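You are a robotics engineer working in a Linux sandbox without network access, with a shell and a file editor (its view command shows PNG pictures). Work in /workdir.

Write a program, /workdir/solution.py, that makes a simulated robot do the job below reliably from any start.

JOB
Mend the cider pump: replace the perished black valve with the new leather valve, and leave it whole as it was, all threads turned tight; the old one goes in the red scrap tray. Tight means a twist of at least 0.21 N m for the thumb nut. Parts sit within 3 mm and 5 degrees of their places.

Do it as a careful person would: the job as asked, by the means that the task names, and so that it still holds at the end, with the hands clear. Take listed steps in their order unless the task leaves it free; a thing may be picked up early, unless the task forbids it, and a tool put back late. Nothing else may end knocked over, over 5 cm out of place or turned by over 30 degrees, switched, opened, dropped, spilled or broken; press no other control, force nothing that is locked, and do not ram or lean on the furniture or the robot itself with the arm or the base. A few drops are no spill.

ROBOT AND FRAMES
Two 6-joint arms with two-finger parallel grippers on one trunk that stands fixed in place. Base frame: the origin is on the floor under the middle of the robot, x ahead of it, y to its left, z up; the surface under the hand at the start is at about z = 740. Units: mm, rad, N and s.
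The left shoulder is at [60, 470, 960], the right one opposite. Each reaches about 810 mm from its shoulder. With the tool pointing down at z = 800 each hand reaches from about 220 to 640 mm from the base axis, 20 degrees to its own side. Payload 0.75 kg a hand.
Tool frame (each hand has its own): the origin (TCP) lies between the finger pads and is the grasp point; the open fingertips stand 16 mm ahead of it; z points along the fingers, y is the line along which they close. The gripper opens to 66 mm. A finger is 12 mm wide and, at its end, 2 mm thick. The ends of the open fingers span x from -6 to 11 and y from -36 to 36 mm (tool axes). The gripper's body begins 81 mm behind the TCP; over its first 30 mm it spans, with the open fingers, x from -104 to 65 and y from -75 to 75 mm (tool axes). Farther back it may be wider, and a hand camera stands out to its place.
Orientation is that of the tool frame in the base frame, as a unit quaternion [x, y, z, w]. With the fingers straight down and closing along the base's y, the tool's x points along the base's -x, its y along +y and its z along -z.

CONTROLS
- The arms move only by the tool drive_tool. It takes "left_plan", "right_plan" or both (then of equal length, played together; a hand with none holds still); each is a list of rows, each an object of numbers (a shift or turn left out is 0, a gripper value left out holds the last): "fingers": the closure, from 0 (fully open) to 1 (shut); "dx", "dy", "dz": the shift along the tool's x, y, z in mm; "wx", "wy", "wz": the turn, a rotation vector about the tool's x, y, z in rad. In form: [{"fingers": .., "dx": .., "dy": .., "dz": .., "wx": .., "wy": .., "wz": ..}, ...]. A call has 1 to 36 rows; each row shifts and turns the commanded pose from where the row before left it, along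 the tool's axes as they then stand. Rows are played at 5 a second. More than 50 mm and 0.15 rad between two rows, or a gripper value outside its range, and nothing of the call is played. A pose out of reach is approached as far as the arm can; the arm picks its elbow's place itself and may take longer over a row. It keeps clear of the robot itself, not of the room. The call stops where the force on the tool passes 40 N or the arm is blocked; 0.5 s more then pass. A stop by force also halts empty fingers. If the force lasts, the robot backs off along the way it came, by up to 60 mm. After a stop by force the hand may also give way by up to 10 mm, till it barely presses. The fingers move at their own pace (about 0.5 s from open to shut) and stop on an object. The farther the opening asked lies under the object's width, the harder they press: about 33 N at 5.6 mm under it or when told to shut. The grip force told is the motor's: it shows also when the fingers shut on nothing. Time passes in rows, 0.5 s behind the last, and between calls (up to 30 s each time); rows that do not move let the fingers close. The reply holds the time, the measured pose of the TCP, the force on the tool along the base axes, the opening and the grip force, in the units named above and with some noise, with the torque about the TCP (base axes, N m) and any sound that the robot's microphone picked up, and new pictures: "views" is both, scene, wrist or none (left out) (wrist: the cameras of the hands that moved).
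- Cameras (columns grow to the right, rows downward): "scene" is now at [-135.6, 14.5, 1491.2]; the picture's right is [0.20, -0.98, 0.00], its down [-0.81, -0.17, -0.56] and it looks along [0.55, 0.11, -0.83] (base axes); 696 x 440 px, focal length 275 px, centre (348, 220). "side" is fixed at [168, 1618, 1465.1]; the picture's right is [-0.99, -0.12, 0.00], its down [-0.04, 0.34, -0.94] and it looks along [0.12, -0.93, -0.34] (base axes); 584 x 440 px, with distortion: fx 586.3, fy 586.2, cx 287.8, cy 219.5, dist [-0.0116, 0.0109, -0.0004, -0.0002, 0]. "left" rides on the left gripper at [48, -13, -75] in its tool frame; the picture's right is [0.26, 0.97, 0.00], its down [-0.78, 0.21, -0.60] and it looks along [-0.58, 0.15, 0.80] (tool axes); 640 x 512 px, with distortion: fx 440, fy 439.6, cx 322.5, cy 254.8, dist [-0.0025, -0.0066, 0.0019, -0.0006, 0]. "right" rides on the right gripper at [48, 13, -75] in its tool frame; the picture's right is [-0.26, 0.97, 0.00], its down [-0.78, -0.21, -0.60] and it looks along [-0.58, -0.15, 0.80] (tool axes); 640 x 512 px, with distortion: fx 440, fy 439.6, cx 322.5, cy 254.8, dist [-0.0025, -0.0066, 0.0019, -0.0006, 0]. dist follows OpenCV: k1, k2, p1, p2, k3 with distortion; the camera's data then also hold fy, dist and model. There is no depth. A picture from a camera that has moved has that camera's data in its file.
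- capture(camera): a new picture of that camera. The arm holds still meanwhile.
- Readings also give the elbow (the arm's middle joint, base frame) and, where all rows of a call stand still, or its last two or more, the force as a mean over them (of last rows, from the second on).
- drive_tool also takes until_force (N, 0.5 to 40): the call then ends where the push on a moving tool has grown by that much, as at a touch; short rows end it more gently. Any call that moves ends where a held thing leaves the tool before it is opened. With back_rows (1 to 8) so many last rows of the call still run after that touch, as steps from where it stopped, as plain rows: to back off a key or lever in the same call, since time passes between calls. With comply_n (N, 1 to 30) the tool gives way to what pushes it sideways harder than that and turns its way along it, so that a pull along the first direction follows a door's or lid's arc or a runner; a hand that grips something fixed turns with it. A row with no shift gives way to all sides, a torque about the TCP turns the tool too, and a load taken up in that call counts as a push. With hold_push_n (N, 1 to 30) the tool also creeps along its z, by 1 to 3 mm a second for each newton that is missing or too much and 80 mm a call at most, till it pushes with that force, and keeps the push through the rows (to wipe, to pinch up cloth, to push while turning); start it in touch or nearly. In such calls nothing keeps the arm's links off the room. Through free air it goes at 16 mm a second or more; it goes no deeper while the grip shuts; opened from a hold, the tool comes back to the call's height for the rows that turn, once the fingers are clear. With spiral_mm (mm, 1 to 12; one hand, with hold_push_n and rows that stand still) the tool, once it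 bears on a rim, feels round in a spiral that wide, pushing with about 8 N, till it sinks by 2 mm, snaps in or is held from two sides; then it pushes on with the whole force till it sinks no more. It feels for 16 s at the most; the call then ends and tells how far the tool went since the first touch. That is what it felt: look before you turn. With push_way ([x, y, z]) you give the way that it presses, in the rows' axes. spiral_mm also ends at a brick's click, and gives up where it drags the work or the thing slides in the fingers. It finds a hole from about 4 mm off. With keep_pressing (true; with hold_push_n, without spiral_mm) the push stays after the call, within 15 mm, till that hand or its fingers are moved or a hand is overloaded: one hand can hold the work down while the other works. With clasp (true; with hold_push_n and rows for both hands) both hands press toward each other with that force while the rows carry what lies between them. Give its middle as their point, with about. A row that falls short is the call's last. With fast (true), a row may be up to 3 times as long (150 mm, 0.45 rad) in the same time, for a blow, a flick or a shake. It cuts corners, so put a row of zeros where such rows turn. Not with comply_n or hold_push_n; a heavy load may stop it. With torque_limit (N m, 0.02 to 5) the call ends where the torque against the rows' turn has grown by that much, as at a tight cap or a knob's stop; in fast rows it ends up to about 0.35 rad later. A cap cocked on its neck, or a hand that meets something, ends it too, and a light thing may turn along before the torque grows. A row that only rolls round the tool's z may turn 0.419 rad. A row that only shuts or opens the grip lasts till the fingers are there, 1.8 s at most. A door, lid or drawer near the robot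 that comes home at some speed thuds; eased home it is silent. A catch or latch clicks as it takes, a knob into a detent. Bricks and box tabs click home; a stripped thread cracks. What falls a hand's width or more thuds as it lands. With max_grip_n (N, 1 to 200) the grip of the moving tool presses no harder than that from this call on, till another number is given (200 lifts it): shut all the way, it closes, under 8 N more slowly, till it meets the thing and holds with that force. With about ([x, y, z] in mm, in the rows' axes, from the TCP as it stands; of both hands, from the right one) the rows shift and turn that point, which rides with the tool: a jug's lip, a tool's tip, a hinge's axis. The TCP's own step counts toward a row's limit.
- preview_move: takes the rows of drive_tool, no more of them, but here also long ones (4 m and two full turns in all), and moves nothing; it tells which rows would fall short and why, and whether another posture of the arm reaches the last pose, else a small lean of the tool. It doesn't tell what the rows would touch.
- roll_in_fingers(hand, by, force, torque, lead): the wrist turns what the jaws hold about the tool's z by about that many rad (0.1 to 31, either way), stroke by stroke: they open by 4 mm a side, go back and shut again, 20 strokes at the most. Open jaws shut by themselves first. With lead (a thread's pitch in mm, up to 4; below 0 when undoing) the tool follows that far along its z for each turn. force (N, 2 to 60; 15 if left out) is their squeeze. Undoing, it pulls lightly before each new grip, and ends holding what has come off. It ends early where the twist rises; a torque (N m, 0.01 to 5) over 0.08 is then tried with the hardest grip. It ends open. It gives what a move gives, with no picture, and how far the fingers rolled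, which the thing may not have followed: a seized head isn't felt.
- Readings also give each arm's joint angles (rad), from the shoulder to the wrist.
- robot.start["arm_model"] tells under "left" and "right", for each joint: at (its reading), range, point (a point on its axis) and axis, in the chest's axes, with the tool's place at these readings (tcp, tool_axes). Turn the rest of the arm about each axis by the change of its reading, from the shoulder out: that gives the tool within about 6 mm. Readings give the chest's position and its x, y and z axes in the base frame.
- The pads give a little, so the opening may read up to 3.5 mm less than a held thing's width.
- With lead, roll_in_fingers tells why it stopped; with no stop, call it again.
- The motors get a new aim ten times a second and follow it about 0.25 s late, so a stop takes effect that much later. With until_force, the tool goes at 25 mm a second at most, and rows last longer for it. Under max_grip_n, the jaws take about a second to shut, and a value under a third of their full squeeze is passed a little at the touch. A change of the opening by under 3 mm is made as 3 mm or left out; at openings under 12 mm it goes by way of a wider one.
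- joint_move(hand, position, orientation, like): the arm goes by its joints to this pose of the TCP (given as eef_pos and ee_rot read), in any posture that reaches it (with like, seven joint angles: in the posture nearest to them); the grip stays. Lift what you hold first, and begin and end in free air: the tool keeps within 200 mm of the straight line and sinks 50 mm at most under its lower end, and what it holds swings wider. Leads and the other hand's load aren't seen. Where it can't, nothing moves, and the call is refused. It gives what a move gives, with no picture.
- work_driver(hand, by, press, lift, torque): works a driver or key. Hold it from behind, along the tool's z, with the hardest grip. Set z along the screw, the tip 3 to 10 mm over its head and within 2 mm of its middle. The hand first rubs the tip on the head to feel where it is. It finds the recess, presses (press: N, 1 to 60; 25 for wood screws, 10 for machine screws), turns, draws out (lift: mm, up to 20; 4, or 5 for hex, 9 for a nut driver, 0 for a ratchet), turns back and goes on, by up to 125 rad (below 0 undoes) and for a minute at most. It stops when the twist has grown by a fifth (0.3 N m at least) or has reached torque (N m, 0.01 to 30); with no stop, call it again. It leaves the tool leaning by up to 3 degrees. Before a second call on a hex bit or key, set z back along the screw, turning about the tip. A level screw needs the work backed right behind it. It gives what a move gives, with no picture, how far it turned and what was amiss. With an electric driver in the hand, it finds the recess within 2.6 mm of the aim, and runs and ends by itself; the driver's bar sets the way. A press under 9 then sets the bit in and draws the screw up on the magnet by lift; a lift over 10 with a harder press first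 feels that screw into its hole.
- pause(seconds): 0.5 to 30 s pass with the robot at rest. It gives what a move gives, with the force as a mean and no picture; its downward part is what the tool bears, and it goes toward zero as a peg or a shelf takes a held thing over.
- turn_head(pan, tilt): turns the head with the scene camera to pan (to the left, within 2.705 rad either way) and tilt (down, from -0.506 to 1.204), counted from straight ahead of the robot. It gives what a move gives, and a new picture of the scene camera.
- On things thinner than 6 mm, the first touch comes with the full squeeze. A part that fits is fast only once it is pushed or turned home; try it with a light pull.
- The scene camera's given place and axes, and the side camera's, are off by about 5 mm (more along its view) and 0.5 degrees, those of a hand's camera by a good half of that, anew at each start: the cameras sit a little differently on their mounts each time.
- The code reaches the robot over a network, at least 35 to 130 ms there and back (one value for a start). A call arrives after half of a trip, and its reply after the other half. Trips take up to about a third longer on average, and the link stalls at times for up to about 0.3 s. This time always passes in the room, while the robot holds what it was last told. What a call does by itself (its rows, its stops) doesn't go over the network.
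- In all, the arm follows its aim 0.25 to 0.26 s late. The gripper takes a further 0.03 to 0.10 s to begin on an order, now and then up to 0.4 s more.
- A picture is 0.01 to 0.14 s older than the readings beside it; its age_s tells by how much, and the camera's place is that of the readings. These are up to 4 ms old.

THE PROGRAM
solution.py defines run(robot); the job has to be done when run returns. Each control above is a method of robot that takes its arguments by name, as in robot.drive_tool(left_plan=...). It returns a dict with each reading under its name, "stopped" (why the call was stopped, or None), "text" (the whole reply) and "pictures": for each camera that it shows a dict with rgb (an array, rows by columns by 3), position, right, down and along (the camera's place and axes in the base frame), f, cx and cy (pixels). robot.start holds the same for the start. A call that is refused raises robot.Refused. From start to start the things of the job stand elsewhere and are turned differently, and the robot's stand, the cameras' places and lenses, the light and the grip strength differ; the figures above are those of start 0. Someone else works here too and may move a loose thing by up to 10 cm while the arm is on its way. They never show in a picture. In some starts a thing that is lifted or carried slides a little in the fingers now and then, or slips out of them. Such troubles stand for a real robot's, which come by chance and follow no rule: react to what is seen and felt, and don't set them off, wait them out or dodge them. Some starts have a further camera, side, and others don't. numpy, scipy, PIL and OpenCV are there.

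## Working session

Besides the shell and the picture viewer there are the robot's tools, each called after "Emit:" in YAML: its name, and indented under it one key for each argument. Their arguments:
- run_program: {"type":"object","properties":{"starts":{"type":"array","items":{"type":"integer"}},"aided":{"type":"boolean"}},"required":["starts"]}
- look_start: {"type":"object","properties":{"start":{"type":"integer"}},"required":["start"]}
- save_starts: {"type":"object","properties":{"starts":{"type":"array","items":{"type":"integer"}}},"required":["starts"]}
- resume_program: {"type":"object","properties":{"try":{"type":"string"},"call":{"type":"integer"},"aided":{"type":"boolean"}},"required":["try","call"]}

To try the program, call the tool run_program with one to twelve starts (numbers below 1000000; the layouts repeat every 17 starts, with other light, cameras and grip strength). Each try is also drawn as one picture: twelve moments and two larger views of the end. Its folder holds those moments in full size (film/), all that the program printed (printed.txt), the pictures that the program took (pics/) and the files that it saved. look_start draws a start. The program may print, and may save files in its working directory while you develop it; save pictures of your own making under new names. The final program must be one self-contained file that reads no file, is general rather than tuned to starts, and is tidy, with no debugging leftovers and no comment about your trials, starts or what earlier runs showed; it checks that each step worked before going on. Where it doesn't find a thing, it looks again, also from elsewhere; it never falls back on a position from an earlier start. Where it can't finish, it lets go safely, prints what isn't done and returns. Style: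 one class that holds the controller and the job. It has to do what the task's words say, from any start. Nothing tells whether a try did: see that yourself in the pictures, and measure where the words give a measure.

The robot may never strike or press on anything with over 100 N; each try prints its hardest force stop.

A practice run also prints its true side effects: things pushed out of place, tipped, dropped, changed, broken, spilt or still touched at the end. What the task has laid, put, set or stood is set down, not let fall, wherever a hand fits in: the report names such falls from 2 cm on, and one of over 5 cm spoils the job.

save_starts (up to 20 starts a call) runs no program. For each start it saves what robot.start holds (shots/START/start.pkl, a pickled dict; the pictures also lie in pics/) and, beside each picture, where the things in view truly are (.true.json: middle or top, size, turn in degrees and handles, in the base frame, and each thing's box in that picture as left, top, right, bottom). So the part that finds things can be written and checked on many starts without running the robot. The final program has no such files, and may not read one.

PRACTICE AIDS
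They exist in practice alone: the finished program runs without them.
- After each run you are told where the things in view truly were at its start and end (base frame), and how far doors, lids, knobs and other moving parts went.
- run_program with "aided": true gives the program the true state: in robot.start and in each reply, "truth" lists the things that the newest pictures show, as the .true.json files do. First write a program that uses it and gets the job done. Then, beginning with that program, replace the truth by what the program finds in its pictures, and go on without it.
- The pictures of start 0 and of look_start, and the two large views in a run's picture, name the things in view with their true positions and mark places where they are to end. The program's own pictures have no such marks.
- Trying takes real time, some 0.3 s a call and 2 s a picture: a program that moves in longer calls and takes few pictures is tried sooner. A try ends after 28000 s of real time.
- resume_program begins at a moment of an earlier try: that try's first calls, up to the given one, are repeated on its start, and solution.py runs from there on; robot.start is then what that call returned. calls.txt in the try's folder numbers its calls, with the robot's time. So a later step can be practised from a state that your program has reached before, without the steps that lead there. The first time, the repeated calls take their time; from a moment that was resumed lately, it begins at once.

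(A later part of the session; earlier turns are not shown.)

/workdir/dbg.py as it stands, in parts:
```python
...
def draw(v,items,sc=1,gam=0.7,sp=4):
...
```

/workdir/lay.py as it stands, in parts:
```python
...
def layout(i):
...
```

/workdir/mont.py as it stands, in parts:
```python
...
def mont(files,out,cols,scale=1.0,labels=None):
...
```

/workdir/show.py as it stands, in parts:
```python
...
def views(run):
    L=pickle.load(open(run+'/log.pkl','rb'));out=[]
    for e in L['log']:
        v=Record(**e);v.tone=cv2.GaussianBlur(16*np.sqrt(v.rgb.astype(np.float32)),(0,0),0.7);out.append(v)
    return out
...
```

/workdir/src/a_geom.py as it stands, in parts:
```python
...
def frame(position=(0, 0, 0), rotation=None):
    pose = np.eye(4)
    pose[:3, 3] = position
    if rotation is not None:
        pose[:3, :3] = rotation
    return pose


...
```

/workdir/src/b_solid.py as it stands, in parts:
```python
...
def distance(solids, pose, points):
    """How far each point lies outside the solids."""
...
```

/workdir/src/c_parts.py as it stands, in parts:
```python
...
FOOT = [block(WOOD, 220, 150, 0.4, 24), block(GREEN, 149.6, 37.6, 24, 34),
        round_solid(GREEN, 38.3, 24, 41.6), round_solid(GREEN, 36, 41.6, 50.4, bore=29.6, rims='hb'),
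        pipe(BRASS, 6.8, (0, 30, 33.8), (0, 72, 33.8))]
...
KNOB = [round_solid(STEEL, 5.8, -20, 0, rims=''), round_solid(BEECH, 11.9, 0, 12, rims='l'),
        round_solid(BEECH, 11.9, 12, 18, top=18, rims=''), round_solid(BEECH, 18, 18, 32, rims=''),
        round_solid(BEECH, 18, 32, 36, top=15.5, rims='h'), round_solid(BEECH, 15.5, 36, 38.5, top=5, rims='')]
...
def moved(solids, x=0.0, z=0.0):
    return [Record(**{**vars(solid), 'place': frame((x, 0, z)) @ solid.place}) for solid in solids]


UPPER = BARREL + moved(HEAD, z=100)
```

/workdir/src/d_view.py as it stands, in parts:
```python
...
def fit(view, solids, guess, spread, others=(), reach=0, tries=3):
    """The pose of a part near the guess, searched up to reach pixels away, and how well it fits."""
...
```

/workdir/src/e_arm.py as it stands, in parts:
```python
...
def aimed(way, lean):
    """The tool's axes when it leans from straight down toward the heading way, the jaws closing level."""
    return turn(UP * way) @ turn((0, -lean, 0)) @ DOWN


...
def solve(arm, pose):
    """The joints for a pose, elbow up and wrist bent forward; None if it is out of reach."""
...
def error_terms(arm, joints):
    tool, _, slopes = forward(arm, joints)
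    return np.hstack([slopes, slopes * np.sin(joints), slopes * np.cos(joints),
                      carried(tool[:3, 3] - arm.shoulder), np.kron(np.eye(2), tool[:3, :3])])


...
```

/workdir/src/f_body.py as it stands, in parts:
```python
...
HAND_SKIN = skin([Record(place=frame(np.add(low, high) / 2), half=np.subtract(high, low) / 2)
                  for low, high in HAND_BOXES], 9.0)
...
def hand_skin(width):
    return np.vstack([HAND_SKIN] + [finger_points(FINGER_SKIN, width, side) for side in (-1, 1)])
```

```bash
cd /workdir && cat src/e_arm.py src/f_body.py
```

```text
# ---------------------------------------------------------------- the arms

DOWN = np.diag([-1.0, 1.0, -1.0])
MOVING = [0, 1, 3, 4, 5, 6]


def aimed(way, lean):
    """The tool's axes when it leans from straight down toward the heading way, the jaws closing level."""
    return turn(UP * way) @ turn((0, -lean, 0)) @ DOWN


def make_arm(model, chest):
    """The six moving joints of an arm, as they stand at the model's readings, in the base frame."""
    points = apply(chest, np.array(model['point'])[MOVING])
    return Record(at=np.array(model['at'])[MOVING], limits=np.array(model['range'])[MOVING], points=points,
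                  axes=unit(np.array(model['axis'])[MOVING] @ chest[:3, :3].T), shoulder=points[1],
                  tool=chest @ frame(model['tcp'], Rotation.from_matrix(np.array(model['tool_axes']).T).as_matrix()))


def forward(arm, joints):
    """The tool's pose, the joints' points, and how the TCP shifts and the tool turns with each joint."""
    total, points, axes = np.eye(4), [], []
    turns = Rotation.from_rotvec(arm.axes * (joints - arm.at)[:, None]).as_matrix()
    for point, axis, rotation in zip(arm.points, arm.axes, turns):
        points.append(apply(total, point))
        axes.append(total[:3, :3] @ axis)
        total = total @ frame(point - rotation @ point, rotation)
    tool = total @ arm.tool
    return tool, np.array(points), np.hstack([np.cross(axes, tool[:3, 3] - points), axes]).T


def angle_about(axis, a, b):
    return np.arctan2(axis @ np.cross(a, b), a @ b - (a @ axis) * (b @ axis))


def solve(arm, pose):
    """The joints for a pose, elbow up and wrist bent forward; None if it is out of reach."""
    shoulder, elbow, wrist = arm.points[1], arm.points[2], arm.points[4]
    goal = apply(pose @ inverse(arm.tool), wrist) - shoulder
    upper, fore = elbow - shoulder, wrist - elbow
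    cosine = (goal @ goal - upper @ upper - fore @ fore) / (2 * np.linalg.norm(upper) * np.linalg.norm(fore))
    if abs(cosine) >= 1:
        return None
    change = np.zeros(6)
    change[2] = np.arccos(cosine) - angle_about(arm.axes[2], upper, fore)
    change[0] = angle_about(arm.axes[0], wrist - shoulder, goal)
    change[1] = angle_about(arm.axes[1], upper + turn(arm.axes[2] * change[2]) @ fore,
                            turn(-arm.axes[0] * change[0]) @ goal)
    rest = (turn(arm.axes[0] * change[0]) @ turn(arm.axes[1] * (change[1] + change[2]))).T
    rest = rest @ pose[:3, :3] @ arm.tool[:3, :3].T
    along, pointing = unit(fore), arm.tool[:3, 2]
    change[4] = np.arccos(np.clip(along @ rest @ pointing, -1, 1)) - angle_about(arm.axes[4], along, pointing)
    change[3] = angle_about(arm.axes[3], pointing, rest @ pointing)
    rest = (turn(arm.axes[3] * change[3]) @ turn(arm.axes[4] * change[4])).T @ rest
    change[5] = angle_about(arm.axes[5], arm.tool[:3, 0], rest @ arm.tool[:3, 0])
    return wrap(arm.at + change)


def ease(arm, joints):
    """How far (rad) the joints are from their stops, a straight elbow and a straight wrist."""
    if joints is None:
        return -1.0
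    return min(np.min(joints - arm.limits[:, 0]), np.min(arm.limits[:, 1] - joints),
               joints[2] - 0.27, joints[4] - 0.2)


# The tool truly lies off its reading by offsets of the joints, of the arm's stand and of the tool's flange.
ERROR_SPREAD = np.r_[[0.007] * 3, [0.035] * 3, [0.003] * 12, [5.0] * 3, [0.01] * 3, [1.5] * 3, [0.006] * 3]
ERROR_REST = np.r_[[0.7] * 3, [0.004] * 3]


def carried(offset):
    """How a small shift and turn of a body at one point shows at another point, offset from it."""
    link = np.eye(6)
    link[:3, 3:] = np.cross(np.eye(3), offset).T
    return link


def error_terms(arm, joints):
    tool, _, slopes = forward(arm, joints)
    return np.hstack([slopes, slopes * np.sin(joints), slopes * np.cos(joints),
                      carried(tool[:3, 3] - arm.shoulder), np.kron(np.eye(2), tool[:3, :3])])


# A joint trails its aim by a sag, plus its play in the way that it goes, plus a jerk of chance (rad).
PLAY = np.array([0.0025, 0.013, 0.007, 0.003, 0.004, 0.003])
JERK = np.array([0.002, 0.003, 0.003, 0.0025, 0.003, 0.003])
JOINT_SETS = np.array([[number >> joint & 1 for joint in range(6)] for number in range(1, 64)], bool)


def gap(pose, goal, point):
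    """The shift of a point that rides with the pose, and the turn, that lead to the goal."""
    return np.r_[apply(goal, point) - apply(pose, point), turn_of(goal @ inverse(pose))]


def between(poses, step, angle):
    """The poses with so many more between them that no piece is longer than the step and the angle."""
    dense = poses[:1]
    for a, b in zip(poses, poses[1:]):
        shift, twist = b[:3, 3] - a[:3, 3], turn_of(inverse(a) @ b)
        count = int(max(1, np.ceil(np.linalg.norm(shift) / step), np.ceil(np.linalg.norm(twist) / angle)))
        dense += [frame(a[:3, 3] + shift * share, a[:3, :3] @ turn(twist * share))
                  for share in np.arange(1, count + 1) / count]
    return dense


def paced(arm, path, pace):
    """The joint path cut into rows of about pace mm, shorter at both ends."""
    tools = [forward(arm, joints)[0] for joints in path]
    lengths = [max(np.linalg.norm(b[:3, 3] - a[:3, 3]), min(300, 9 * pace) * np.linalg.norm(turn_of(inverse(a) @ b)))
               for a, b in zip(tools, tools[1:])]
    along = np.cumsum([0] + lengths) + np.arange(len(path)) * 1e-6
    rows = np.arange(int(along[-1] / pace + 2.5))
    marks = np.cumsum(np.minimum(np.minimum(rows + 1, len(rows) - rows), 2.5))
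    return np.column_stack([np.interp(marks / marks[-1] * along[-1], along, column) for column in np.array(path).T])


def rows_through(poses):
    steps = [inverse(a) @ b for a, b in zip(poses, poses[1:])]
    return [dict(zip(('dx', 'dy', 'dz', 'wx', 'wy', 'wz'), map(float, np.r_[step[:3, 3], turn_of(step)])))
            for step in steps]


def best_step(slopes, error):
    """The joint step that best takes out the error, sparing joints since each one that moves also jerks."""
    best = (np.inf, None)
    for chosen in JOINT_SETS:
        step = np.zeros(6)
        part = slopes[:, chosen]
        step[chosen] = np.linalg.solve(part.T @ part + np.eye(chosen.sum()) / 0.05 ** 2, part.T @ error)
        cost = np.sum((slopes @ step - error) ** 2) + np.sum((part * JERK[chosen]) ** 2)
        if cost < best[0]:
            best = (cost, step)
    return best[1]

# ---------------------------------------------------------------- the room that a hand takes up

# Cross sections of a finger along the tool's z: z, least and most x, least and most y beyond the half opening.
FINGER_SECTIONS = np.array([(-76, -21, 21, 0, 24), (-62, -27, 28, 4, 24), (-46, -27, 28, 5, 23),
                            (-20, -15, 19, 3, 14), (0, -8, 13, 1, 6.5), (16.4, -2, 8, 0, 1.5)], float)
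HAND_BOXES = [((-21, -75, -104), (21, 75, -74)), ((-104, -27, -142), (-50, 27, -88)), ((-50, -20, -136), (-21, 20, -96)),
              ((21, -28, -95), (62, 28, -66)), ((-32, -32, -160), (45, 32, -104)), ((-32, -32, -222), (32, 32, -160))]
HAND_SKIN = skin([Record(place=frame(np.add(low, high) / 2), half=np.subtract(high, low) / 2)
                  for low, high in HAND_BOXES], 9.0)


def finger_skin():
    points = []
    for z in np.linspace(FINGER_SECTIONS[0, 0], FINGER_SECTIONS[-1, 0], 19):
        x0, x1, y0, y1 = (np.interp(z, FINGER_SECTIONS[:, 0], column) for column in FINGER_SECTIONS.T[1:])
        points += [(x, y, z) for x in np.linspace(x0, x1, int((x1 - x0) / 6) + 2) for y in (y0, y1)]
        points += [(x, (y0 + y1) / 2, z) for x in (x0, x1)]
    return np.array(points)


FINGER_SKIN = finger_skin()


def hand_skin(width):
    return np.vstack([HAND_SKIN] + [finger_points(FINGER_SKIN, width, side) for side in (-1, 1)])
```

```bash
cd /workdir && cat src/m_core.py exp_base.py
```

```text
HANDS = ('left', 'right')
FULL_WIDTH = 66.0


class PumpMender:
    """Controls both arms and does the job."""

    def __init__(self, robot):
        self.robot, self.now = robot, robot.start
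        chest = frame(self.now['chest position'], np.array(self.now['chest axes']).T)
        self.arms = {hand: make_arm(self.now['arm_model'][hand], chest) for hand in HANDS}
        self.mounts = {}
        self.motors = {hand: Record(aim=self.joints(hand), lag=np.column_stack([0 * PLAY, PLAY]),
                                    doubt=np.array([np.diag([play, play / 3]) ** 2 for play in PLAY]))
                       for hand in HANDS}
        size = len(ERROR_SPREAD)
        self.slots = {'left': slice(0, size), 'right': slice(size, 2 * size), 'foot': slice(2 * size, None)}
        self.belief = np.zeros(2 * size + 3)
        self.doubt = np.diag(np.r_[ERROR_SPREAD, ERROR_SPREAD, 50, 50, 0.5] ** 2)

    # ------------------------------------------------------------ where the hands are

    def read(self, hand):
        return frame(self.now[hand + '_eef_pos'], Rotation.from_quat(self.now[hand + '_ee_rot']).as_matrix())

    def joints(self, hand):
        coarse, fine = np.array(self.now[hand + '_joint angles'])[MOVING], solve(self.arms[hand], self.read(hand))
        return fine if fine is not None and np.abs(fine - coarse).max() < 0.03 else coarse

    def width(self, hand):
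        return float(self.now[hand + '_width'])

    def offset(self, hand, joints):
        return error_terms(self.arms[hand], joints) @ self.belief[self.slots[hand]]

    def tool(self, hand):
        """The best guess of the tool's true pose."""
        read = self.read(hand)
        return nudged(read, self.offset(hand, self.joints(hand)), read[:3, 3])

    def as_read(self, hand, pose):
        """What the readings will say when the tool truly is at the pose."""
        read = nudged(pose, -self.offset(hand, self.joints(hand)), pose[:3, 3])
        for _ in range(2):
            joints = solve(self.arms[hand], read)
            if joints is not None:
                read = nudged(pose, -self.offset(hand, joints), pose[:3, 3])
        return read

    def foot(self):
        x, y, yaw = self.belief[self.slots['foot']]
        return standing(x, y, TABLE, yaw)

    def learn(self, hand, seen, solids):
        """Takes a fit of the pump's foot into the belief about the hand's offsets and the foot's place."""
        middle = np.mean([solid.place[:3, 3] for solid in solids], 0)
        foot, tool = self.foot(), self.tool(hand)
        pivot = apply(seen.pose, middle)
        from_tool = carried(pivot - tool[:3, 3])
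        slope = np.zeros((6, len(self.belief)))
        slope[:, self.slots[hand]] = -from_tool @ error_terms(self.arms[hand], self.joints(hand))
        slope[:, self.slots['foot']] = carried(pivot - foot[:3, 3])[:, [0, 1, 5]]
        noise = 9 * np.linalg.inv(seen.weight) + from_tool @ np.diag(ERROR_REST ** 2) @ from_tool.T
        surprise = np.r_[pivot - apply(foot, middle), turn_of(seen.pose @ inverse(foot))]
        expected = np.linalg.inv(slope @ self.doubt @ slope.T + noise)
        gain = self.doubt @ slope.T @ expected
        self.belief = self.belief + gain @ surprise
        self.doubt = self.doubt - gain @ slope @ self.doubt
        seen.pose = self.tool(hand) @ inverse(tool) @ seen.pose
        return surprise @ expected @ surprise

    # ------------------------------------------------------------ moving

    def drive(self, hand, rows, **options):
        self.now = self.robot.drive_tool(**{hand + '_plan': rows}, **options)
        if self.now['stopped']:
            self.motors[hand].aim = self.joints(hand)
            self.motors[hand].doubt[:, 0, 0] += PLAY ** 2
        return self.now['stopped']

    def send(self, hand, aims, **options):
        """Leads the motors' aim through the joint angles."""
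        motors = self.motors[hand]
        poses = [forward(self.arms[hand], joints)[0] for joints in [motors.aim] + list(aims)]
        rows, motors.aim = rows_through(between(poses, 49.0, 0.148)), aims[-1]
        for first in range(0, len(rows), 36):
            if self.drive(hand, rows[first:first + 36], **options):
                break
        return self.now['stopped']

    def note_lag(self, hand, ways, before):
        """Learns each joint's sag and play from where it came to rest after a push in the given way."""
        motors, joints = self.motors[hand], self.joints(hand)
        motors.doubt += np.diag([1, 0.1]) * (PLAY ** 2 * (0.005 + np.linalg.norm(joints - before)))[:, None, None]
        for joint in np.flatnonzero(ways):
            way, doubt = ways[joint], motors.doubt[joint]
            slope = np.array([1, way])
            surprise = motors.aim[joint] - joints[joint] - slope @ motors.lag[joint]
            if abs(joints[joint] - before[joint]) < 0.0012:
                surprise = way * max(way * surprise + JERK[joint], 0)
            gain = doubt @ slope / (slope @ doubt @ slope + JERK[joint] ** 2)
            motors.lag[joint] += gain * surprise
            doubt -= np.outer(gain, slope @ doubt)
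        motors.lag[:, 1] = np.clip(motors.lag[:, 1], 0.4 * PLAY, 2.5 * PLAY)

    def glide(self, hand, path, pace, free=True):
        """Leads the joints along the path, taking up their play; only a free move teaches their lag."""
        before, (sag, play) = self.joints(hand), self.motors[hand].lag.T
        path = paced(self.arms[hand], [before] + path, pace)
        slack, aims = np.zeros(6), []
        for last, joints in zip([before] + list(path), path):
            slack = np.clip(slack + (joints - last) / 0.002, -1, 1)
            aims.append(joints + sag + slack * play)
        stopped = self.send(hand, aims)
        if free and not stopped:
            self.note_lag(hand, np.trunc(slack), before)
        return stopped

    def straight(self, hand, poses, start=None):
        """The joint path that takes the tool truly straight through the poses; None if it can't."""
        poses = between([self.tool(hand) if start is None else start] + poses, 25.0, 0.12)
        path = [solve(self.arms[hand], self.as_read(hand, pose)) for pose in poses[1:]]
        return None if any(joints is None for joints in path) else path

    def move(self, hand, *poses, pace=35.0, free=True):
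        return self.glide(hand, self.straight(hand, list(poses)), pace, free)

    def settle(self, hand, goal, within, point=(0, 0, 0), tries=8):
        """Edges the tool to the goal: within is how far the point may lie aside and up, and it may tilt and turn."""
        scale = np.repeat(within, (2, 1, 2, 1))
        for left in range(tries, -1, -1):
            tool, before, (sag, play) = self.tool(hand), self.joints(hand), self.motors[hand].lag.T
            error = gap(tool, goal, point) / scale
            if np.linalg.norm(error) < 1 or not left:
                break
            slopes = carried(tool[:3, :3] @ point) @ forward(self.arms[hand], before)[2]
            step = best_step(slopes / scale[:, None], error)
            edge = before + sag + np.sign(step) * play
            if self.send(hand, [edge + 0.3 * step, edge + step]):
                break
            self.note_lag(hand, np.sign(step), before)
        self.tries=tries-left
        return np.linalg.norm(error)

    def relax(self, hand):
        """Takes all push off the joints, so that they neither press nor creep."""
        self.send(hand, [self.joints(hand) + self.motors[hand].lag[:, 0]])

    def jaws(self, hand, width, force=None):
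        options = {} if force is None else {'max_grip_n': force}
        self.drive(hand, [{'fingers': float(np.clip(1 - width / FULL_WIDTH, 0, 1))}], **options)
        return self.width(hand)

    # ------------------------------------------------------------ looking

    def view(self, hand):
        picture = self.robot.capture(camera=hand)['pictures'][hand]
        view = make_view(picture, self.tool(hand) @ self.mounts[hand])
        mask_fingers(view, self.mounts[hand], self.width(hand))
        return view

    def calibrate_cameras(self):
        for hand in HANDS:
            picture = self.now['pictures'][hand]
            self.mounts[hand], _ = calibrate(picture, inverse(self.read(hand)) @ camera_pose(picture), self.width(hand))
import pickle
np.set_printoptions(suppress=True,linewidth=200,precision=2)
PUMP=FOOT+moved(UPPER,z=46)+moved(KNOB,z=186)
class X(PumpMender):
    log=[]
    def __init__(s,robot):
        now=robot.start
        if RESUME:
            class R: start=pickle.load(open('/workdir/shots/%d/start.pkl'%RESUME[1],'rb'))
            PumpMender.__init__(s,R);s.robot=robot;s.now=now if 'left_eef_pos' in now else robot.pause(seconds=.5)
            for h in HANDS: s.motors[h].aim=s.joints(h)
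            L=pickle.load(open('/workdir/runs/'+RESUME[0]+'/log.pkl','rb'));s.belief,s.doubt,s.mounts=L['belief'],L['doubt'],L['mounts'];s.old=L
        else: PumpMender.__init__(s,robot)
        s.keep={}
    def tr(s,*names):
        t=s.log[-1]['truth'] or []
        print('   ',[(o['name'][-8:],o['centre'],o['yaw'],o['tilt']) for o in t if 'centre' in o and any(n in o['name'] for n in names)])
    def truth(s,name):
        return [o for o in s.robot.start['truth'] if o['name']==name and 'centre' in o]
    def begin(s):
        s.calibrate_cameras()
        o=s.truth('cider pump foot')[0]
        s.belief[-3:]=o['centre'][0],o['centre'][1],np.radians(o['yaw'])
    def fix(s,h,solids,reach=30,tag=''):
        v=s.view(h);f=fit(v,solids,s.foot(),[30,30,30,.1,.1,.1],reach=reach,tries=4)
        s.log.append(dict(tag=tag,h=h,rgb=v.rgb,free=v.free,pose=v.pose,focal=v.focal,centre=v.centre,tool=s.tool(h),fit=f.pose,truth=s.now.get('truth')))
        c=s.learn(h,f,solids) if f.quality>.5 else -1
        print('fix',h,tag,'q %.2f n %d chi %.1f'%(f.quality,f.count,c),(f.pose[:3,3]-s.foot()[:3,3]))
        return f.pose
    def view(s,h):
        r=s.robot.capture(camera=h);s.now['truth']=r.get('truth');v=make_view(r['pictures'][h],s.tool(h)@s.mounts[h]);mask_fingers(v,s.mounts[h],s.width(h));return v
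    def snap(s,h,tag=''):
        v=s.view(h);s.log.append(dict(tag=tag,h=h,rgb=v.rgb,free=v.free,pose=v.pose,focal=v.focal,centre=v.centre,tool=s.tool(h),fit=s.foot(),truth=s.now.get('truth')));return v
    def jgo(s,h,pose,pace=40.):
        q0=s.joints(h);q1=solve(s.arms[h],s.as_read(h,pose))
        assert ease(s.arms[h],q1)>0,('unreachable',q1)
        if s.glide(h,[q0+(q1-q0)*k/12 for k in range(1,13)],pace): print('STOP',s.now['stopped'])
    def st(s,h,tag=''):
        n=s.now;print(tag,'t%.0f'%n['time'],s.tool(h)[:3,3].round(1),'F',n[h+'_contact_force'],'M',n[h+'_wrist_torque'],'w',n[h+'_width'],'g',n[h+'_gripper_force'],n['stopped'] or '',[l for l in n['text'].split('\n') if 'sound' in l or 'hear' in l] or '')
    def save(s):
        pickle.dump(dict(log=s.log,belief=s.belief,doubt=s.doubt,mounts=s.mounts,keep=s.keep),open('log.pkl','wb'))
def run(robot):
    x=X(robot)
    try: job(x)
    finally: x.save()
def gaze(x,h,target,way,lean,dist,up=0.):
    R=aimed(way,lean);M=x.mounts[h];ray=R@M[:3,:3]@unit([0,-up,1])
    return frame(np.array(target)-ray*dist-R@M[:3,3],R)
def down(x,h,n=14,f=4):
    T=x.tool(h);return x.move(h,frame([0,0,-n])@T,step=2.,until_force=f)
```

```bash
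cd /workdir && cat exp.py && cat dbg.py lay.py show.py t12.py t14.py && ls runs && cat shots/0/pics/*right*.true.json | head -c 3000
```

```text
RESUME=('021_start9',9)
def job(x):
    h='left';o='right';P=PUMP
    x.move(o,frame([0,-80,60])@x.tool(o));x.jgo(o,frame((300,-380,1050),DOWN))
    x.jaws(h,66);T=x.tool(h);x.move(h,frame(-T[:3,2]*45+[0,0,12])@T,pace=10)
    def at(y,z,d=.35): return frame(apply(x.foot(),[0,y-5,z]),aimed(x.belief[-1]+np.pi/2,np.pi/2-d))
    x.move(h,at(-70,135),pace=20);x.fix(h,P,30,'pre')
    W=(1.2,2,.015,.012)
    x.move(h,at(-35,120),pace=15);print(x.settle(h,at(-35,120),(2,3,.03,.03)),x.tries);x.fix(h,P,30,'near')
    x.move(h,at(0,120),pace=10);print(x.settle(h,at(0,120),W),x.tries);x.relax(h);x.fix(h,P,0,'at')
    x.jaws(h,0,200);x.st(h,'shut');x.snap(h,'shut');x.tr('barrel','head','foot')
    T0=x.tool(h);F=x.foot()
    def at(dx,dy,dz,a=0): return nudged(T0,np.r_[F[:3,:3]@[dx,dy,dz],0,0,a],F[:3,3])
    EAR=apply(inverse(T0),apply(F,[0,0,146]));BOT=apply(inverse(T0),apply(F,[0,0,46]))
    def err(p=EAR):
        g=gap(T0,x.tool(h),p);return np.r_[F[:3,:3].T@g[:3],np.degrees(F[:3,:3].T@g[3:])].round(1)
    def look(tag):
        x.snap(h,tag);t={q['name']:q for q in x.log[-1]['truth'] if 'centre' in q}
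        print(tag,err(),[(n[-4:],t[n]['centre'],t[n]['yaw'],t[n]['tilt']) for n in ('copper barrel','pump head') if n in t],x.now[h+'_contact_force'])
    x.motors[h].lag[1]+=(-.01,.005);x.motors[h].doubt[:,0,0]+=PLAY**2
    for z in (4,8,12,16,20): print(z,'%.1f'%x.settle(h,at(0,0,z),(2,2,.02,.02),EAR,3),x.tries,err())
    print(x.motors[h].lag.T*1e3)
    for off in ((0,0,0),(1.5,0,0),(0,-2,0),(-2.5,0,0),(0,3,0),(0,0,.035)):
        e=x.settle(h,at(off[0],off[1],20,off[2]),(.8,2,.02,.01),EAR,10)
        print('OFF',off,'%.1f'%e,x.tries,err())
        for z in (15,10): x.settle(h,at(off[0],off[1],z,off[2]),(1.5,1.5,.04,.02),EAR,1);print('    ',err())
        look('low')
        x.settle(h,at(off[0],off[1],19,off[2]),(2,2,.04,.02),EAR,3)
    print(x.motors[h].lag.T*1e3)
import pickle,json,glob,sys,os,time
for _f in sorted(glob.glob('/workdir/src/[a-l]_*.py')): exec(open(_f).read())
from mont import mont
np.set_printoptions(suppress=True,linewidth=200,precision=2)
def readpose(r,h): return frame(r[h+'_eef_pos'],Rotation.from_quat(r[h+'_ee_rot']).as_matrix())
def draw(v,items,sc=1,gam=0.7,sp=4):
    im=cv2.resize((255*(v.rgb[...,::-1]/255.)**gam).astype(np.uint8),None,fx=sc,fy=sc,interpolation=cv2.INTER_CUBIC)
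    fr=cv2.resize(v.free.astype(np.uint8),None,fx=sc,fy=sc,interpolation=cv2.INTER_NEAREST)==0
    im[...,0][fr]=np.minimum(im[...,0][fr].astype(int)+50,255)
    for k,(S,M) in enumerate(items):
        P,T=visible_outline(v,S,M,[it for j,it in enumerate(items) if j!=k],sp)
        for p in (project(v,apply(M,P))+0.5)*sc-0.5: cv2.circle(im,tuple(int(c*16) for c in p),12,[(255,0,255),(0,255,0),(255,255,0),(0,0,255)][k%4],-1,cv2.LINE_AA,4)
    return im
from dbg import *
def layout(i):
    S=pickle.load(open(f'/workdir/shots/{i}/start.pkl','rb'));T={}
    for f in glob.glob(f'/workdir/shots/{i}/pics/*.true.json'):
        d=json.load(open(f))
        for o in (d if isinstance(d,list) else d['things']):
            if 'centre' in o: T[o['name']]=o
    chest=frame(S['chest position'],np.array(S['chest axes']).T)
    arms={h:make_arm(S['arm_model'][h],chest) for h in ('left','right')}
    o=T['cider pump foot'];return S,T,arms,standing(o['centre'][0],o['centre'][1],740,np.radians(o['yaw']))
from dbg import *
def views(run):
    L=pickle.load(open(run+'/log.pkl','rb'));out=[]
    for e in L['log']:
        v=Record(**e);v.tone=cv2.GaussianBlur(16*np.sqrt(v.rgb.astype(np.float32)),(0,0),0.7);out.append(v)
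    return out
if __name__=='__main__':
    V=views(glob.glob('runs/'+sys.argv[1]+'*')[0]);idx=[int(a) for a in sys.argv[4:]] or range(len(V))
    mont([(255*(V[i].rgb[...,::-1]/255.)**.8).astype(np.uint8) for i in idx],'v/m1.png',int(sys.argv[2]),float(sys.argv[3]),[f'{i} {V[i].h} {V[i].tag}' for i in idx])
from lay import *
REST=FOOT+moved(HEAD,z=146)+moved(KNOB,z=186)
BODY=[block(OTHER,600,1400,700,832,x=-110)]
F0=standing(0,0,740)
def g(F,z,d,a,back=0,up=0):
    w=heading(F[:3,1])+a
    return frame(F[:3,3]+UP*(z+up)-level(w)*(back+5),aimed(w,np.pi/2-d))
Z=(86,96,106,116,122,128,134,140);DD=np.arange(11)*.1
H=hand_skin(66);H2=hand_skin(55)[len(HAND_SKIN):];H2=H2[np.abs(H2[:,1])>29.5];H=np.vstack([H,H2]);C={}
for a in (0,.2,.4,1.17,1.37,1.57,1.77,1.97,-1.57):
  print(a)
  for z in Z:
    for d in DD: C[a,z,d]=min(distance(REST,F0,apply(g(F0,z,d,a),H)).min(),apply(g(F0,z,d,a),H)[:,2].min()-786-5)
    if max(C[a,z,d] for d in DD)>3: print('  ',z,' '.join('%3.0f'%C[a,z,d] for d in DD))
G=[(s*a,z,d,c) for (a,z,d),c in C.items() if c>3.5 and a>=0 for s in (1,-1)]
for i in range(17):
    S,T,arms,F=layout(i);out='%2d %s %4.0f'%(i,F[:2,3].round(),np.degrees(heading(F[:3,0])))
    for h in arms:
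      for front in (1,0):
        best=(-9,)
        for a,z,d,c in G:
            if (abs(a)<.8)!=front: continue
            P=[g(F,z,d,a),g(F,z,d,a,40),g(F,z,d,a,0,40)]
            e=min(ease(arms[h],solve(arms[h],p)) for p in P)
            if min(e/.3,c/6)<=best[0]: continue
            b=min(distance(BODY,np.eye(4),apply(p,HAND_SKIN)).min() for p in P)
            best=max(best,(min(e/.3,c/6,b/12),a,z,d,e,c))
        out+=' | %s %4.1f'%(h[0],best[0])+(' a%5.2f z%3d d%.1f e%.1f c%.0f'%best[1:] if best[0]>.3 else ' '*24)
    print(out)
from lay import *
PUMP=FOOT+moved(UPPER,z=46)+moved(KNOB,z=186)+moved(NUT,58,156)+moved(NUT,-58,156)
TRAY=[block(RED,100,100,0,20)];DISH=[round_solid(WHITE,52,0,3.9)]
VV=[];ST={}
for i in range(17):
    S,T,arms,F=layout(i)
    for h in ('left','right'):
        p=S['pictures'][h];R=readpose(S,h);m,_=calibrate(p,inverse(R)@camera_pose(p),65.9);v=make_view(p,R@m);mask_fingers(v,m,65.9)
        f=fit(v,PUMP,F,[30,30,30,.1,.1,.1],reach=60,tries=4)
        if f.quality<.55 or f.count<150: continue
        v0=v.pose;v.pose=F@inverse(f.pose)@v.pose;VV.append((i,h,v,v0))
        sc=[(PUMP,F),([block(OTHER,120,300,-5,0)],standing(330,330 if h=='left' else -330,740))]
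        for n,so in (('red scrap tray',TRAY),('new leather valve',moved(NEW_VALVE,z=4)+DISH)):
            if n in T: sc.append((so,standing(*T[n]['centre'][:2],740,np.radians(T[n]['yaw']))))
        px=np.stack(np.meshgrid(np.arange(0,640,2),np.arange(0,512,2)),-1)
        d,st=cast(sc,v.pose[:3,3],rays_of(v,px.reshape(-1,2)));st=np.where(np.isfinite(d),st,-1).reshape(px.shape[:2])
        rgb=cv2.GaussianBlur(v.rgb.astype(np.float32),(0,0),1)[::2,::2]+6
        for k in range(11):
            mk=(cv2.erode(((st==k)&v.free[::2,::2]).astype(np.uint8),np.ones((3,3)))>0)
            if mk.sum()>15: c=rgb[mk];ST.setdefault(k,[]).append(np.c_[np.log(c[:,1]/c[:,0]),np.log(c[:,2]/c[:,1]),c.max(1)])
pickle.dump(VV,open('V.pkl','wb'));print(len(VV))
for k,L in sorted(ST.items()):
    A=np.vstack([l[np.random.randint(len(l),size=300)] for l in L]);M=np.array([np.median(l,0) for l in L])
    print('OTHER WOOD GREEN COPPER BRASS STEEL BEECH LEATHER RUBBER RED WHITE'.split()[k],len(L),*[np.percentile(A[:,j],[5,25,75,95]) for j in range(3)],'| med',M.min(0),M.max(0))
002_start0
003_start0
004_start9
005_start0
005_start1
005_start10
006_start9
007_start9
008_start9
009_start3
009_start9
010_start9
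011_start9
012_start9
013_start9
014_start3
015_start3
015_start5
015_start9
016_start5
016_start9
017_start9
018_start9
019_start9
020_start9
021_start9
022_start9
023_start9
024_start9
025_start9
026_start9
027_start9
028_start9
{"time_s": 0.0, "things": [{"name": "cider pump foot", "centre": [391.0, 52.0, 822.0], "size": [220.0, 150.0, 163.0], "yaw": -109.0, "tilt": 0, "foot_top_z": [740.0, 903.0], "box": [369, 21, 648, 194]}, {"name": "new leather valve", "centre": [450.0, 390.0, 753.0], "size": [54.0, 54.0, 18.0], "yaw": -90.0, "tilt": 0, "foot_top_z": [744.0, 762.0]}, {"name": "copper barrel", "centre": [391.0, 52.0, 836.0], "size": [56.0, 56.0, 100.0], "yaw": -109.0, "tilt": 0, "foot_top_z": [786.0, 886.0], "box": [473, 92, 575, 150]}, {"name": "pump plunger", "centre": [391.0, 52.0, 875.0], "size": [47.0, 47.0, 125.0], "yaw": -109.0, "tilt": 0, "foot_top_z": [813.0, 938.0]}, {"name": "pump head", "centre": [374.0, 58.0, 899.0], "size": [140.0, 94.0, 27.0], "yaw": -109.0, "tilt": 0, "foot_top_z": [885.0, 912.0], "box": [452, 69, 648, 181]}, {"name": "thumb nut", "centre": [410.0, 107.0, 905.0], "size": [28.0, 28.0, 18.0], "yaw": -109.0, "tilt": 0, "foot_top_z": [896.0, 914.0]}, {"name": "thumb nut", "centre": [372.0, -3.0, 905.0], "size": [28.0, 28.0, 18.0], "yaw": -109.0, "tilt": 0, "foot_top_z": [896.0, 914.0], "box": [454, 175, 468, 204]}, {"name": "plunger grip", "centre": [391.0, 52.0, 946.0], "size": [36.0, 36.0, 39.0], "yaw": -109.0, "tilt": 0, "foot_top_z": [926.0, 965.0]}, {"name": "red scrap tray", "top": [457.0, -178.0, 744.0], "size": [120.0, 120.0], "yaw": -85.0}, {"name": "red scrap tray", "centre": [457.0, -178.0, 752.0], "size": [130.0, 130.0, 25.0], "yaw": -85.0, "tilt": 0, "foot_top_z": [740.0, 765.0], "box": [208, 165, 362, 301]}]}
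```

```bash
cd /workdir && python3 show.py 022 3 1 3 4 5 6 && python3 mont.py v/m2.png 2 1 start0/pics/000_scene.png start0/pics/000_left.png start0/pics/000_right.png start0/pics/000_side.png && cat mont.py
```

```text
import sys,cv2,numpy as np
def mont(files,out,cols,scale=1.0,labels=None):
    ims=[cv2.imread(f) if isinstance(f,str) else f for f in files]
    ims=[cv2.resize(i,None,fx=scale,fy=scale,interpolation=cv2.INTER_AREA if scale<1 else cv2.INTER_CUBIC) for i in ims]
    h=max(i.shape[0] for i in ims);w=max(i.shape[1] for i in ims)
    rows=(len(ims)+cols-1)//cols
    M=np.zeros((rows*h,cols*w,3),np.uint8)
    for k,i in enumerate(ims):
        r,c=divmod(k,cols)
        M[r*h:r*h+i.shape[0],c*w:c*w+i.shape[1]]=i
        t=labels[k] if labels else ('/'.join(files[k].split('/')[-3:]) if isinstance(files[k],str) else str(k))
        cv2.putText(M,t,(c*w+3,r*h+14),0,0.45,(0,255,255),1)
    cv2.imwrite(out,M)
if __name__=='__main__':
    mont(sys.argv[4:],sys.argv[1],int(sys.argv[2]),float(sys.argv[3]))
```

View /workdir/v/m1.png

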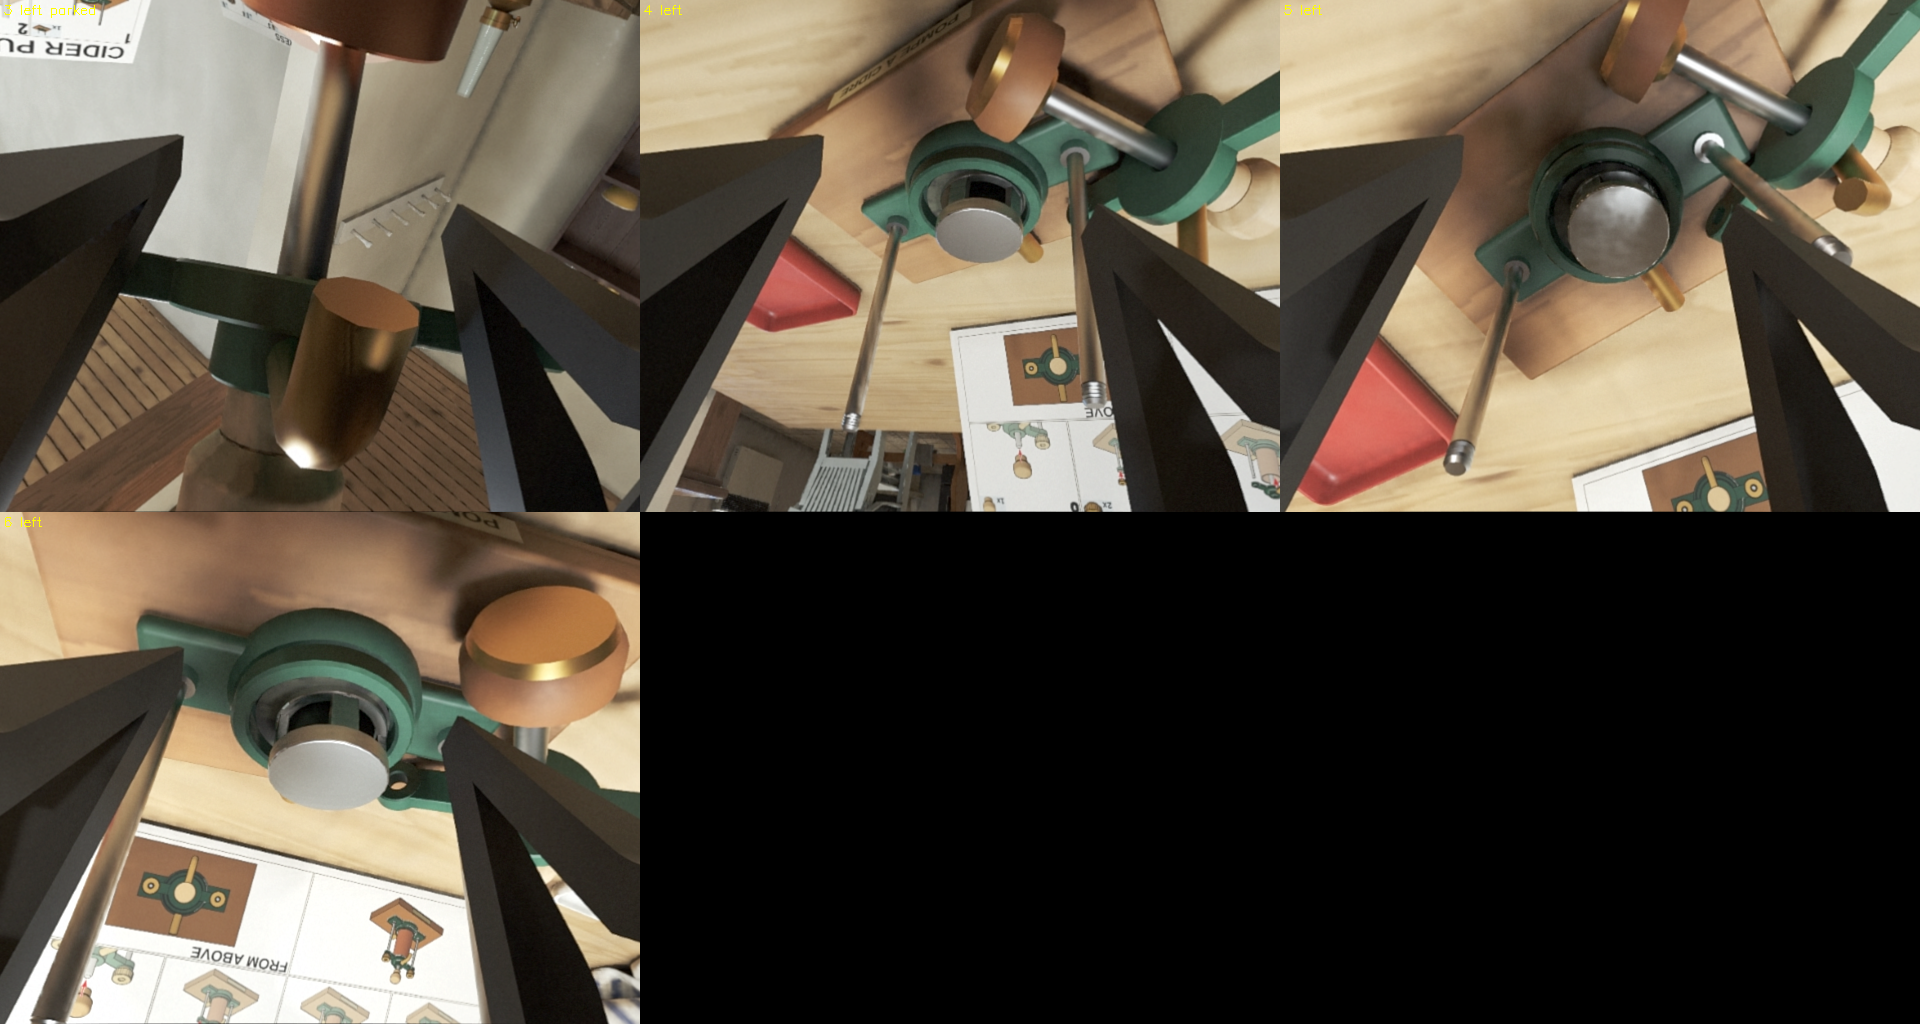

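View /workdir/v/m2.png

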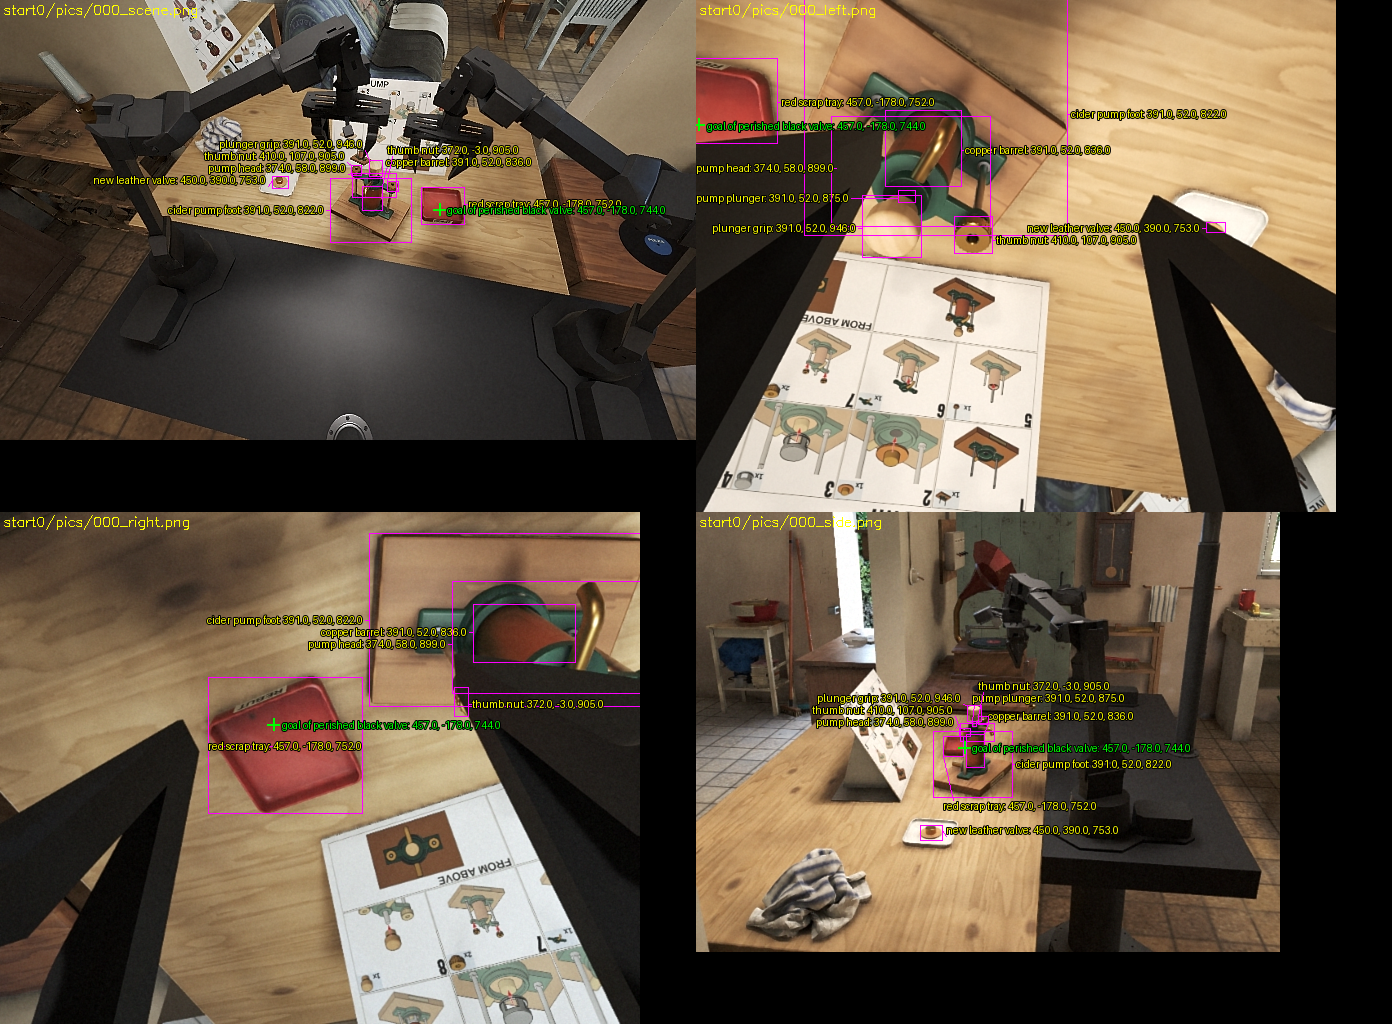

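```bash
cd /workdir && ls runs/020_start9 runs/012_start9 | head -30; sed -n 1,24p runs/020_start9/calls.txt | cut -c1-420; python3 -c "
from lay import *
S,T,arms,F=layout(0);print(arms['left'].limits.T,arms['right'].limits.T,len(HAND_SKIN),len(hand_skin(40)))
import timeit
P=aimed(0,.3);p=frame((400,100,900),P)
print(timeit.timeit(lambda:solve(arms['left'],p),number=200)/200,timeit.timeit(lambda:distance(FOOT,F,hand_skin(40)),number=100)/100,timeit.timeit(lambda:error_terms(arms['left'],np.ones(6)),number=100)/100)
"
```

```text
runs/012_start9:
calls.txt
film
film.png
log.pkl
pics
printed.txt
solution.py

runs/020_start9:
calls.txt
film
film.png
log.pkl
pics
printed.txt
solution.py
1 3.6 s drive_tool
2 6.6 s drive_tool
3 6.8 s capture
4 8.6 s drive_tool
5 9.4 s drive_tool
6 9.5 s capture
7 10.9 s drive_tool
8 12.3 s drive_tool
9 13.1 s drive_tool
10 13.2 s capture
11 14.6 s drive_tool
12 15.4 s drive_tool
13 16.2 s drive_tool
14 17.1 s drive_tool
15 18.0 s drive_tool
16 18.9 s drive_tool
17 19.0 s capture
18 20.5 s drive_tool
19 21.5 s drive_tool
20 22.5 s drive_tool
21 23.6 s drive_tool
22 24.6 s drive_tool
23 25.7 s drive_tool
24 26.8 s drive_tool
[[-3.05 -1.82  0.03 -3.05 -1.83 -3.05]
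 [ 3.05  1.22  3.11  3.05  2.2   3.05]] [[-3.05 -1.82  0.03 -3.05 -1.83 -3.05]
 [ 3.05  1.22  3.11  3.05  2.2   3.05]] 1682 2350
0.00017013842500091414 0.001339289360003022 0.00010675927000193041
```

```bash
cd /workdir && grep -n "wz" runs/012_start9/calls.txt | tail -4 | cut -c1-600; tail -30 runs/013_start9/printed.txt | cut -c1-220; cat > t15.py <<'E'
from show import *
V=views('runs/028_start9');print([(i,v.tag) for i,v in enumerate(V)])
v=V[2];S=FOOT+moved(UPPER,z=46)+moved(KNOB,z=186)
f=fit(v,FOOT,v.fit,[30,30,30,.1,.1,.1]);print(f.quality,f.count)
v1=V[1];f1=fit(v1,S,v1.fit,[30,30,30,.1,.1,.1])
mont([draw(v1,[(S,f1.pose)],1.5,.55),draw(v,[(S,f.pose)],1.5,.55)],'v/m1.png',2)
E
python3 t15.py
```

```text
on -0.03:0.48/25.1 -0.06:0.56/25.1 -0.10:0.51/25.4 -0.14:0.54/25.9 -0.18:0.52/25.9 -0.22:0.48/26.2 -0.26:0.47/26.5 -0.30:0.45/26.5 -0.37:0.18/26.2 -0.42:0.16/25.9 -0.45:0.14/25.4 -0.50:0.06/25.1 -0.53:0.16/24.8 -0.57:0.1
    [('ump foot', [384.0, 122.0, 822.0], -86.0, 0), ('humb nut', [380.0, 180.0, 905.0], -15.0, 0), ('humb nut', [387.0, 64.0, 905.0], -86.0, 0)]
slip t465 [382.1 189.6 916.6] F [-2.3, 6.7, 3.2] M [0.08, 0.24, 0.1] w 18.6 g 32.4  
    [('ump foot', [384.0, 122.0, 822.0], -87.0, 0), ('humb nut', [381.0, 180.0, 905.0], -16.0, 0), ('humb nut', [388.0, 64.0, 905.0], -87.0, 0)]
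slip t471 [381.8 183.4 915.2] F [2.7, 1.7, -0.1] M [0.12, 0.19, 0.37] w 24.6 g 32.6  
    [('ump foot', [384.0, 122.0, 822.0], -87.0, 0), ('humb nut', [381.0, 180.0, 905.0], -16.0, 0), ('humb nut', [387.0, 64.0, 905.0], -87.0, 0)]
undo 0.02:-0.39/25.1 0.07:-0.37/25.1 0.12:-0.35/25.1 0.17:-0.31/25.1 0.22:-0.25/25.1 0.28:-0.20/25.1 0.34:-0.19/25.1 0.39:-0.14/25.1 0.45:-0.07/25.1 0.50:-0.05/25.1 0.55:-0.05/25.1 0.60:-0.03/25.1 0.65:-0.02/25.1 0.70:-0
    [('ump foot', [384.0, 122.0, 822.0], -86.0, 0), ('humb nut', [380.0, 180.0, 905.0], 60.0, 0), ('humb nut', [387.0, 64.0, 905.0], -86.0, 0)]
['stopped', 'text', 'time', 'left_eef_pos', 'left_ee_rot', 'left_contact_force', 'left_wrist_torque', 'left_width', 'left_gripper_force', 'left_joint angles', 'left_elbow', 'right_eef_pos', 'right_ee_rot', 'right_contact
[(0, 'pre'), (1, 'near'), (2, 'at'), (3, 'shut'), (4, 'low'), (5, 'low'), (6, 'low'), (7, 'low'), (8, 'low'), (9, 'low')]
0.8237476348876953 100
```

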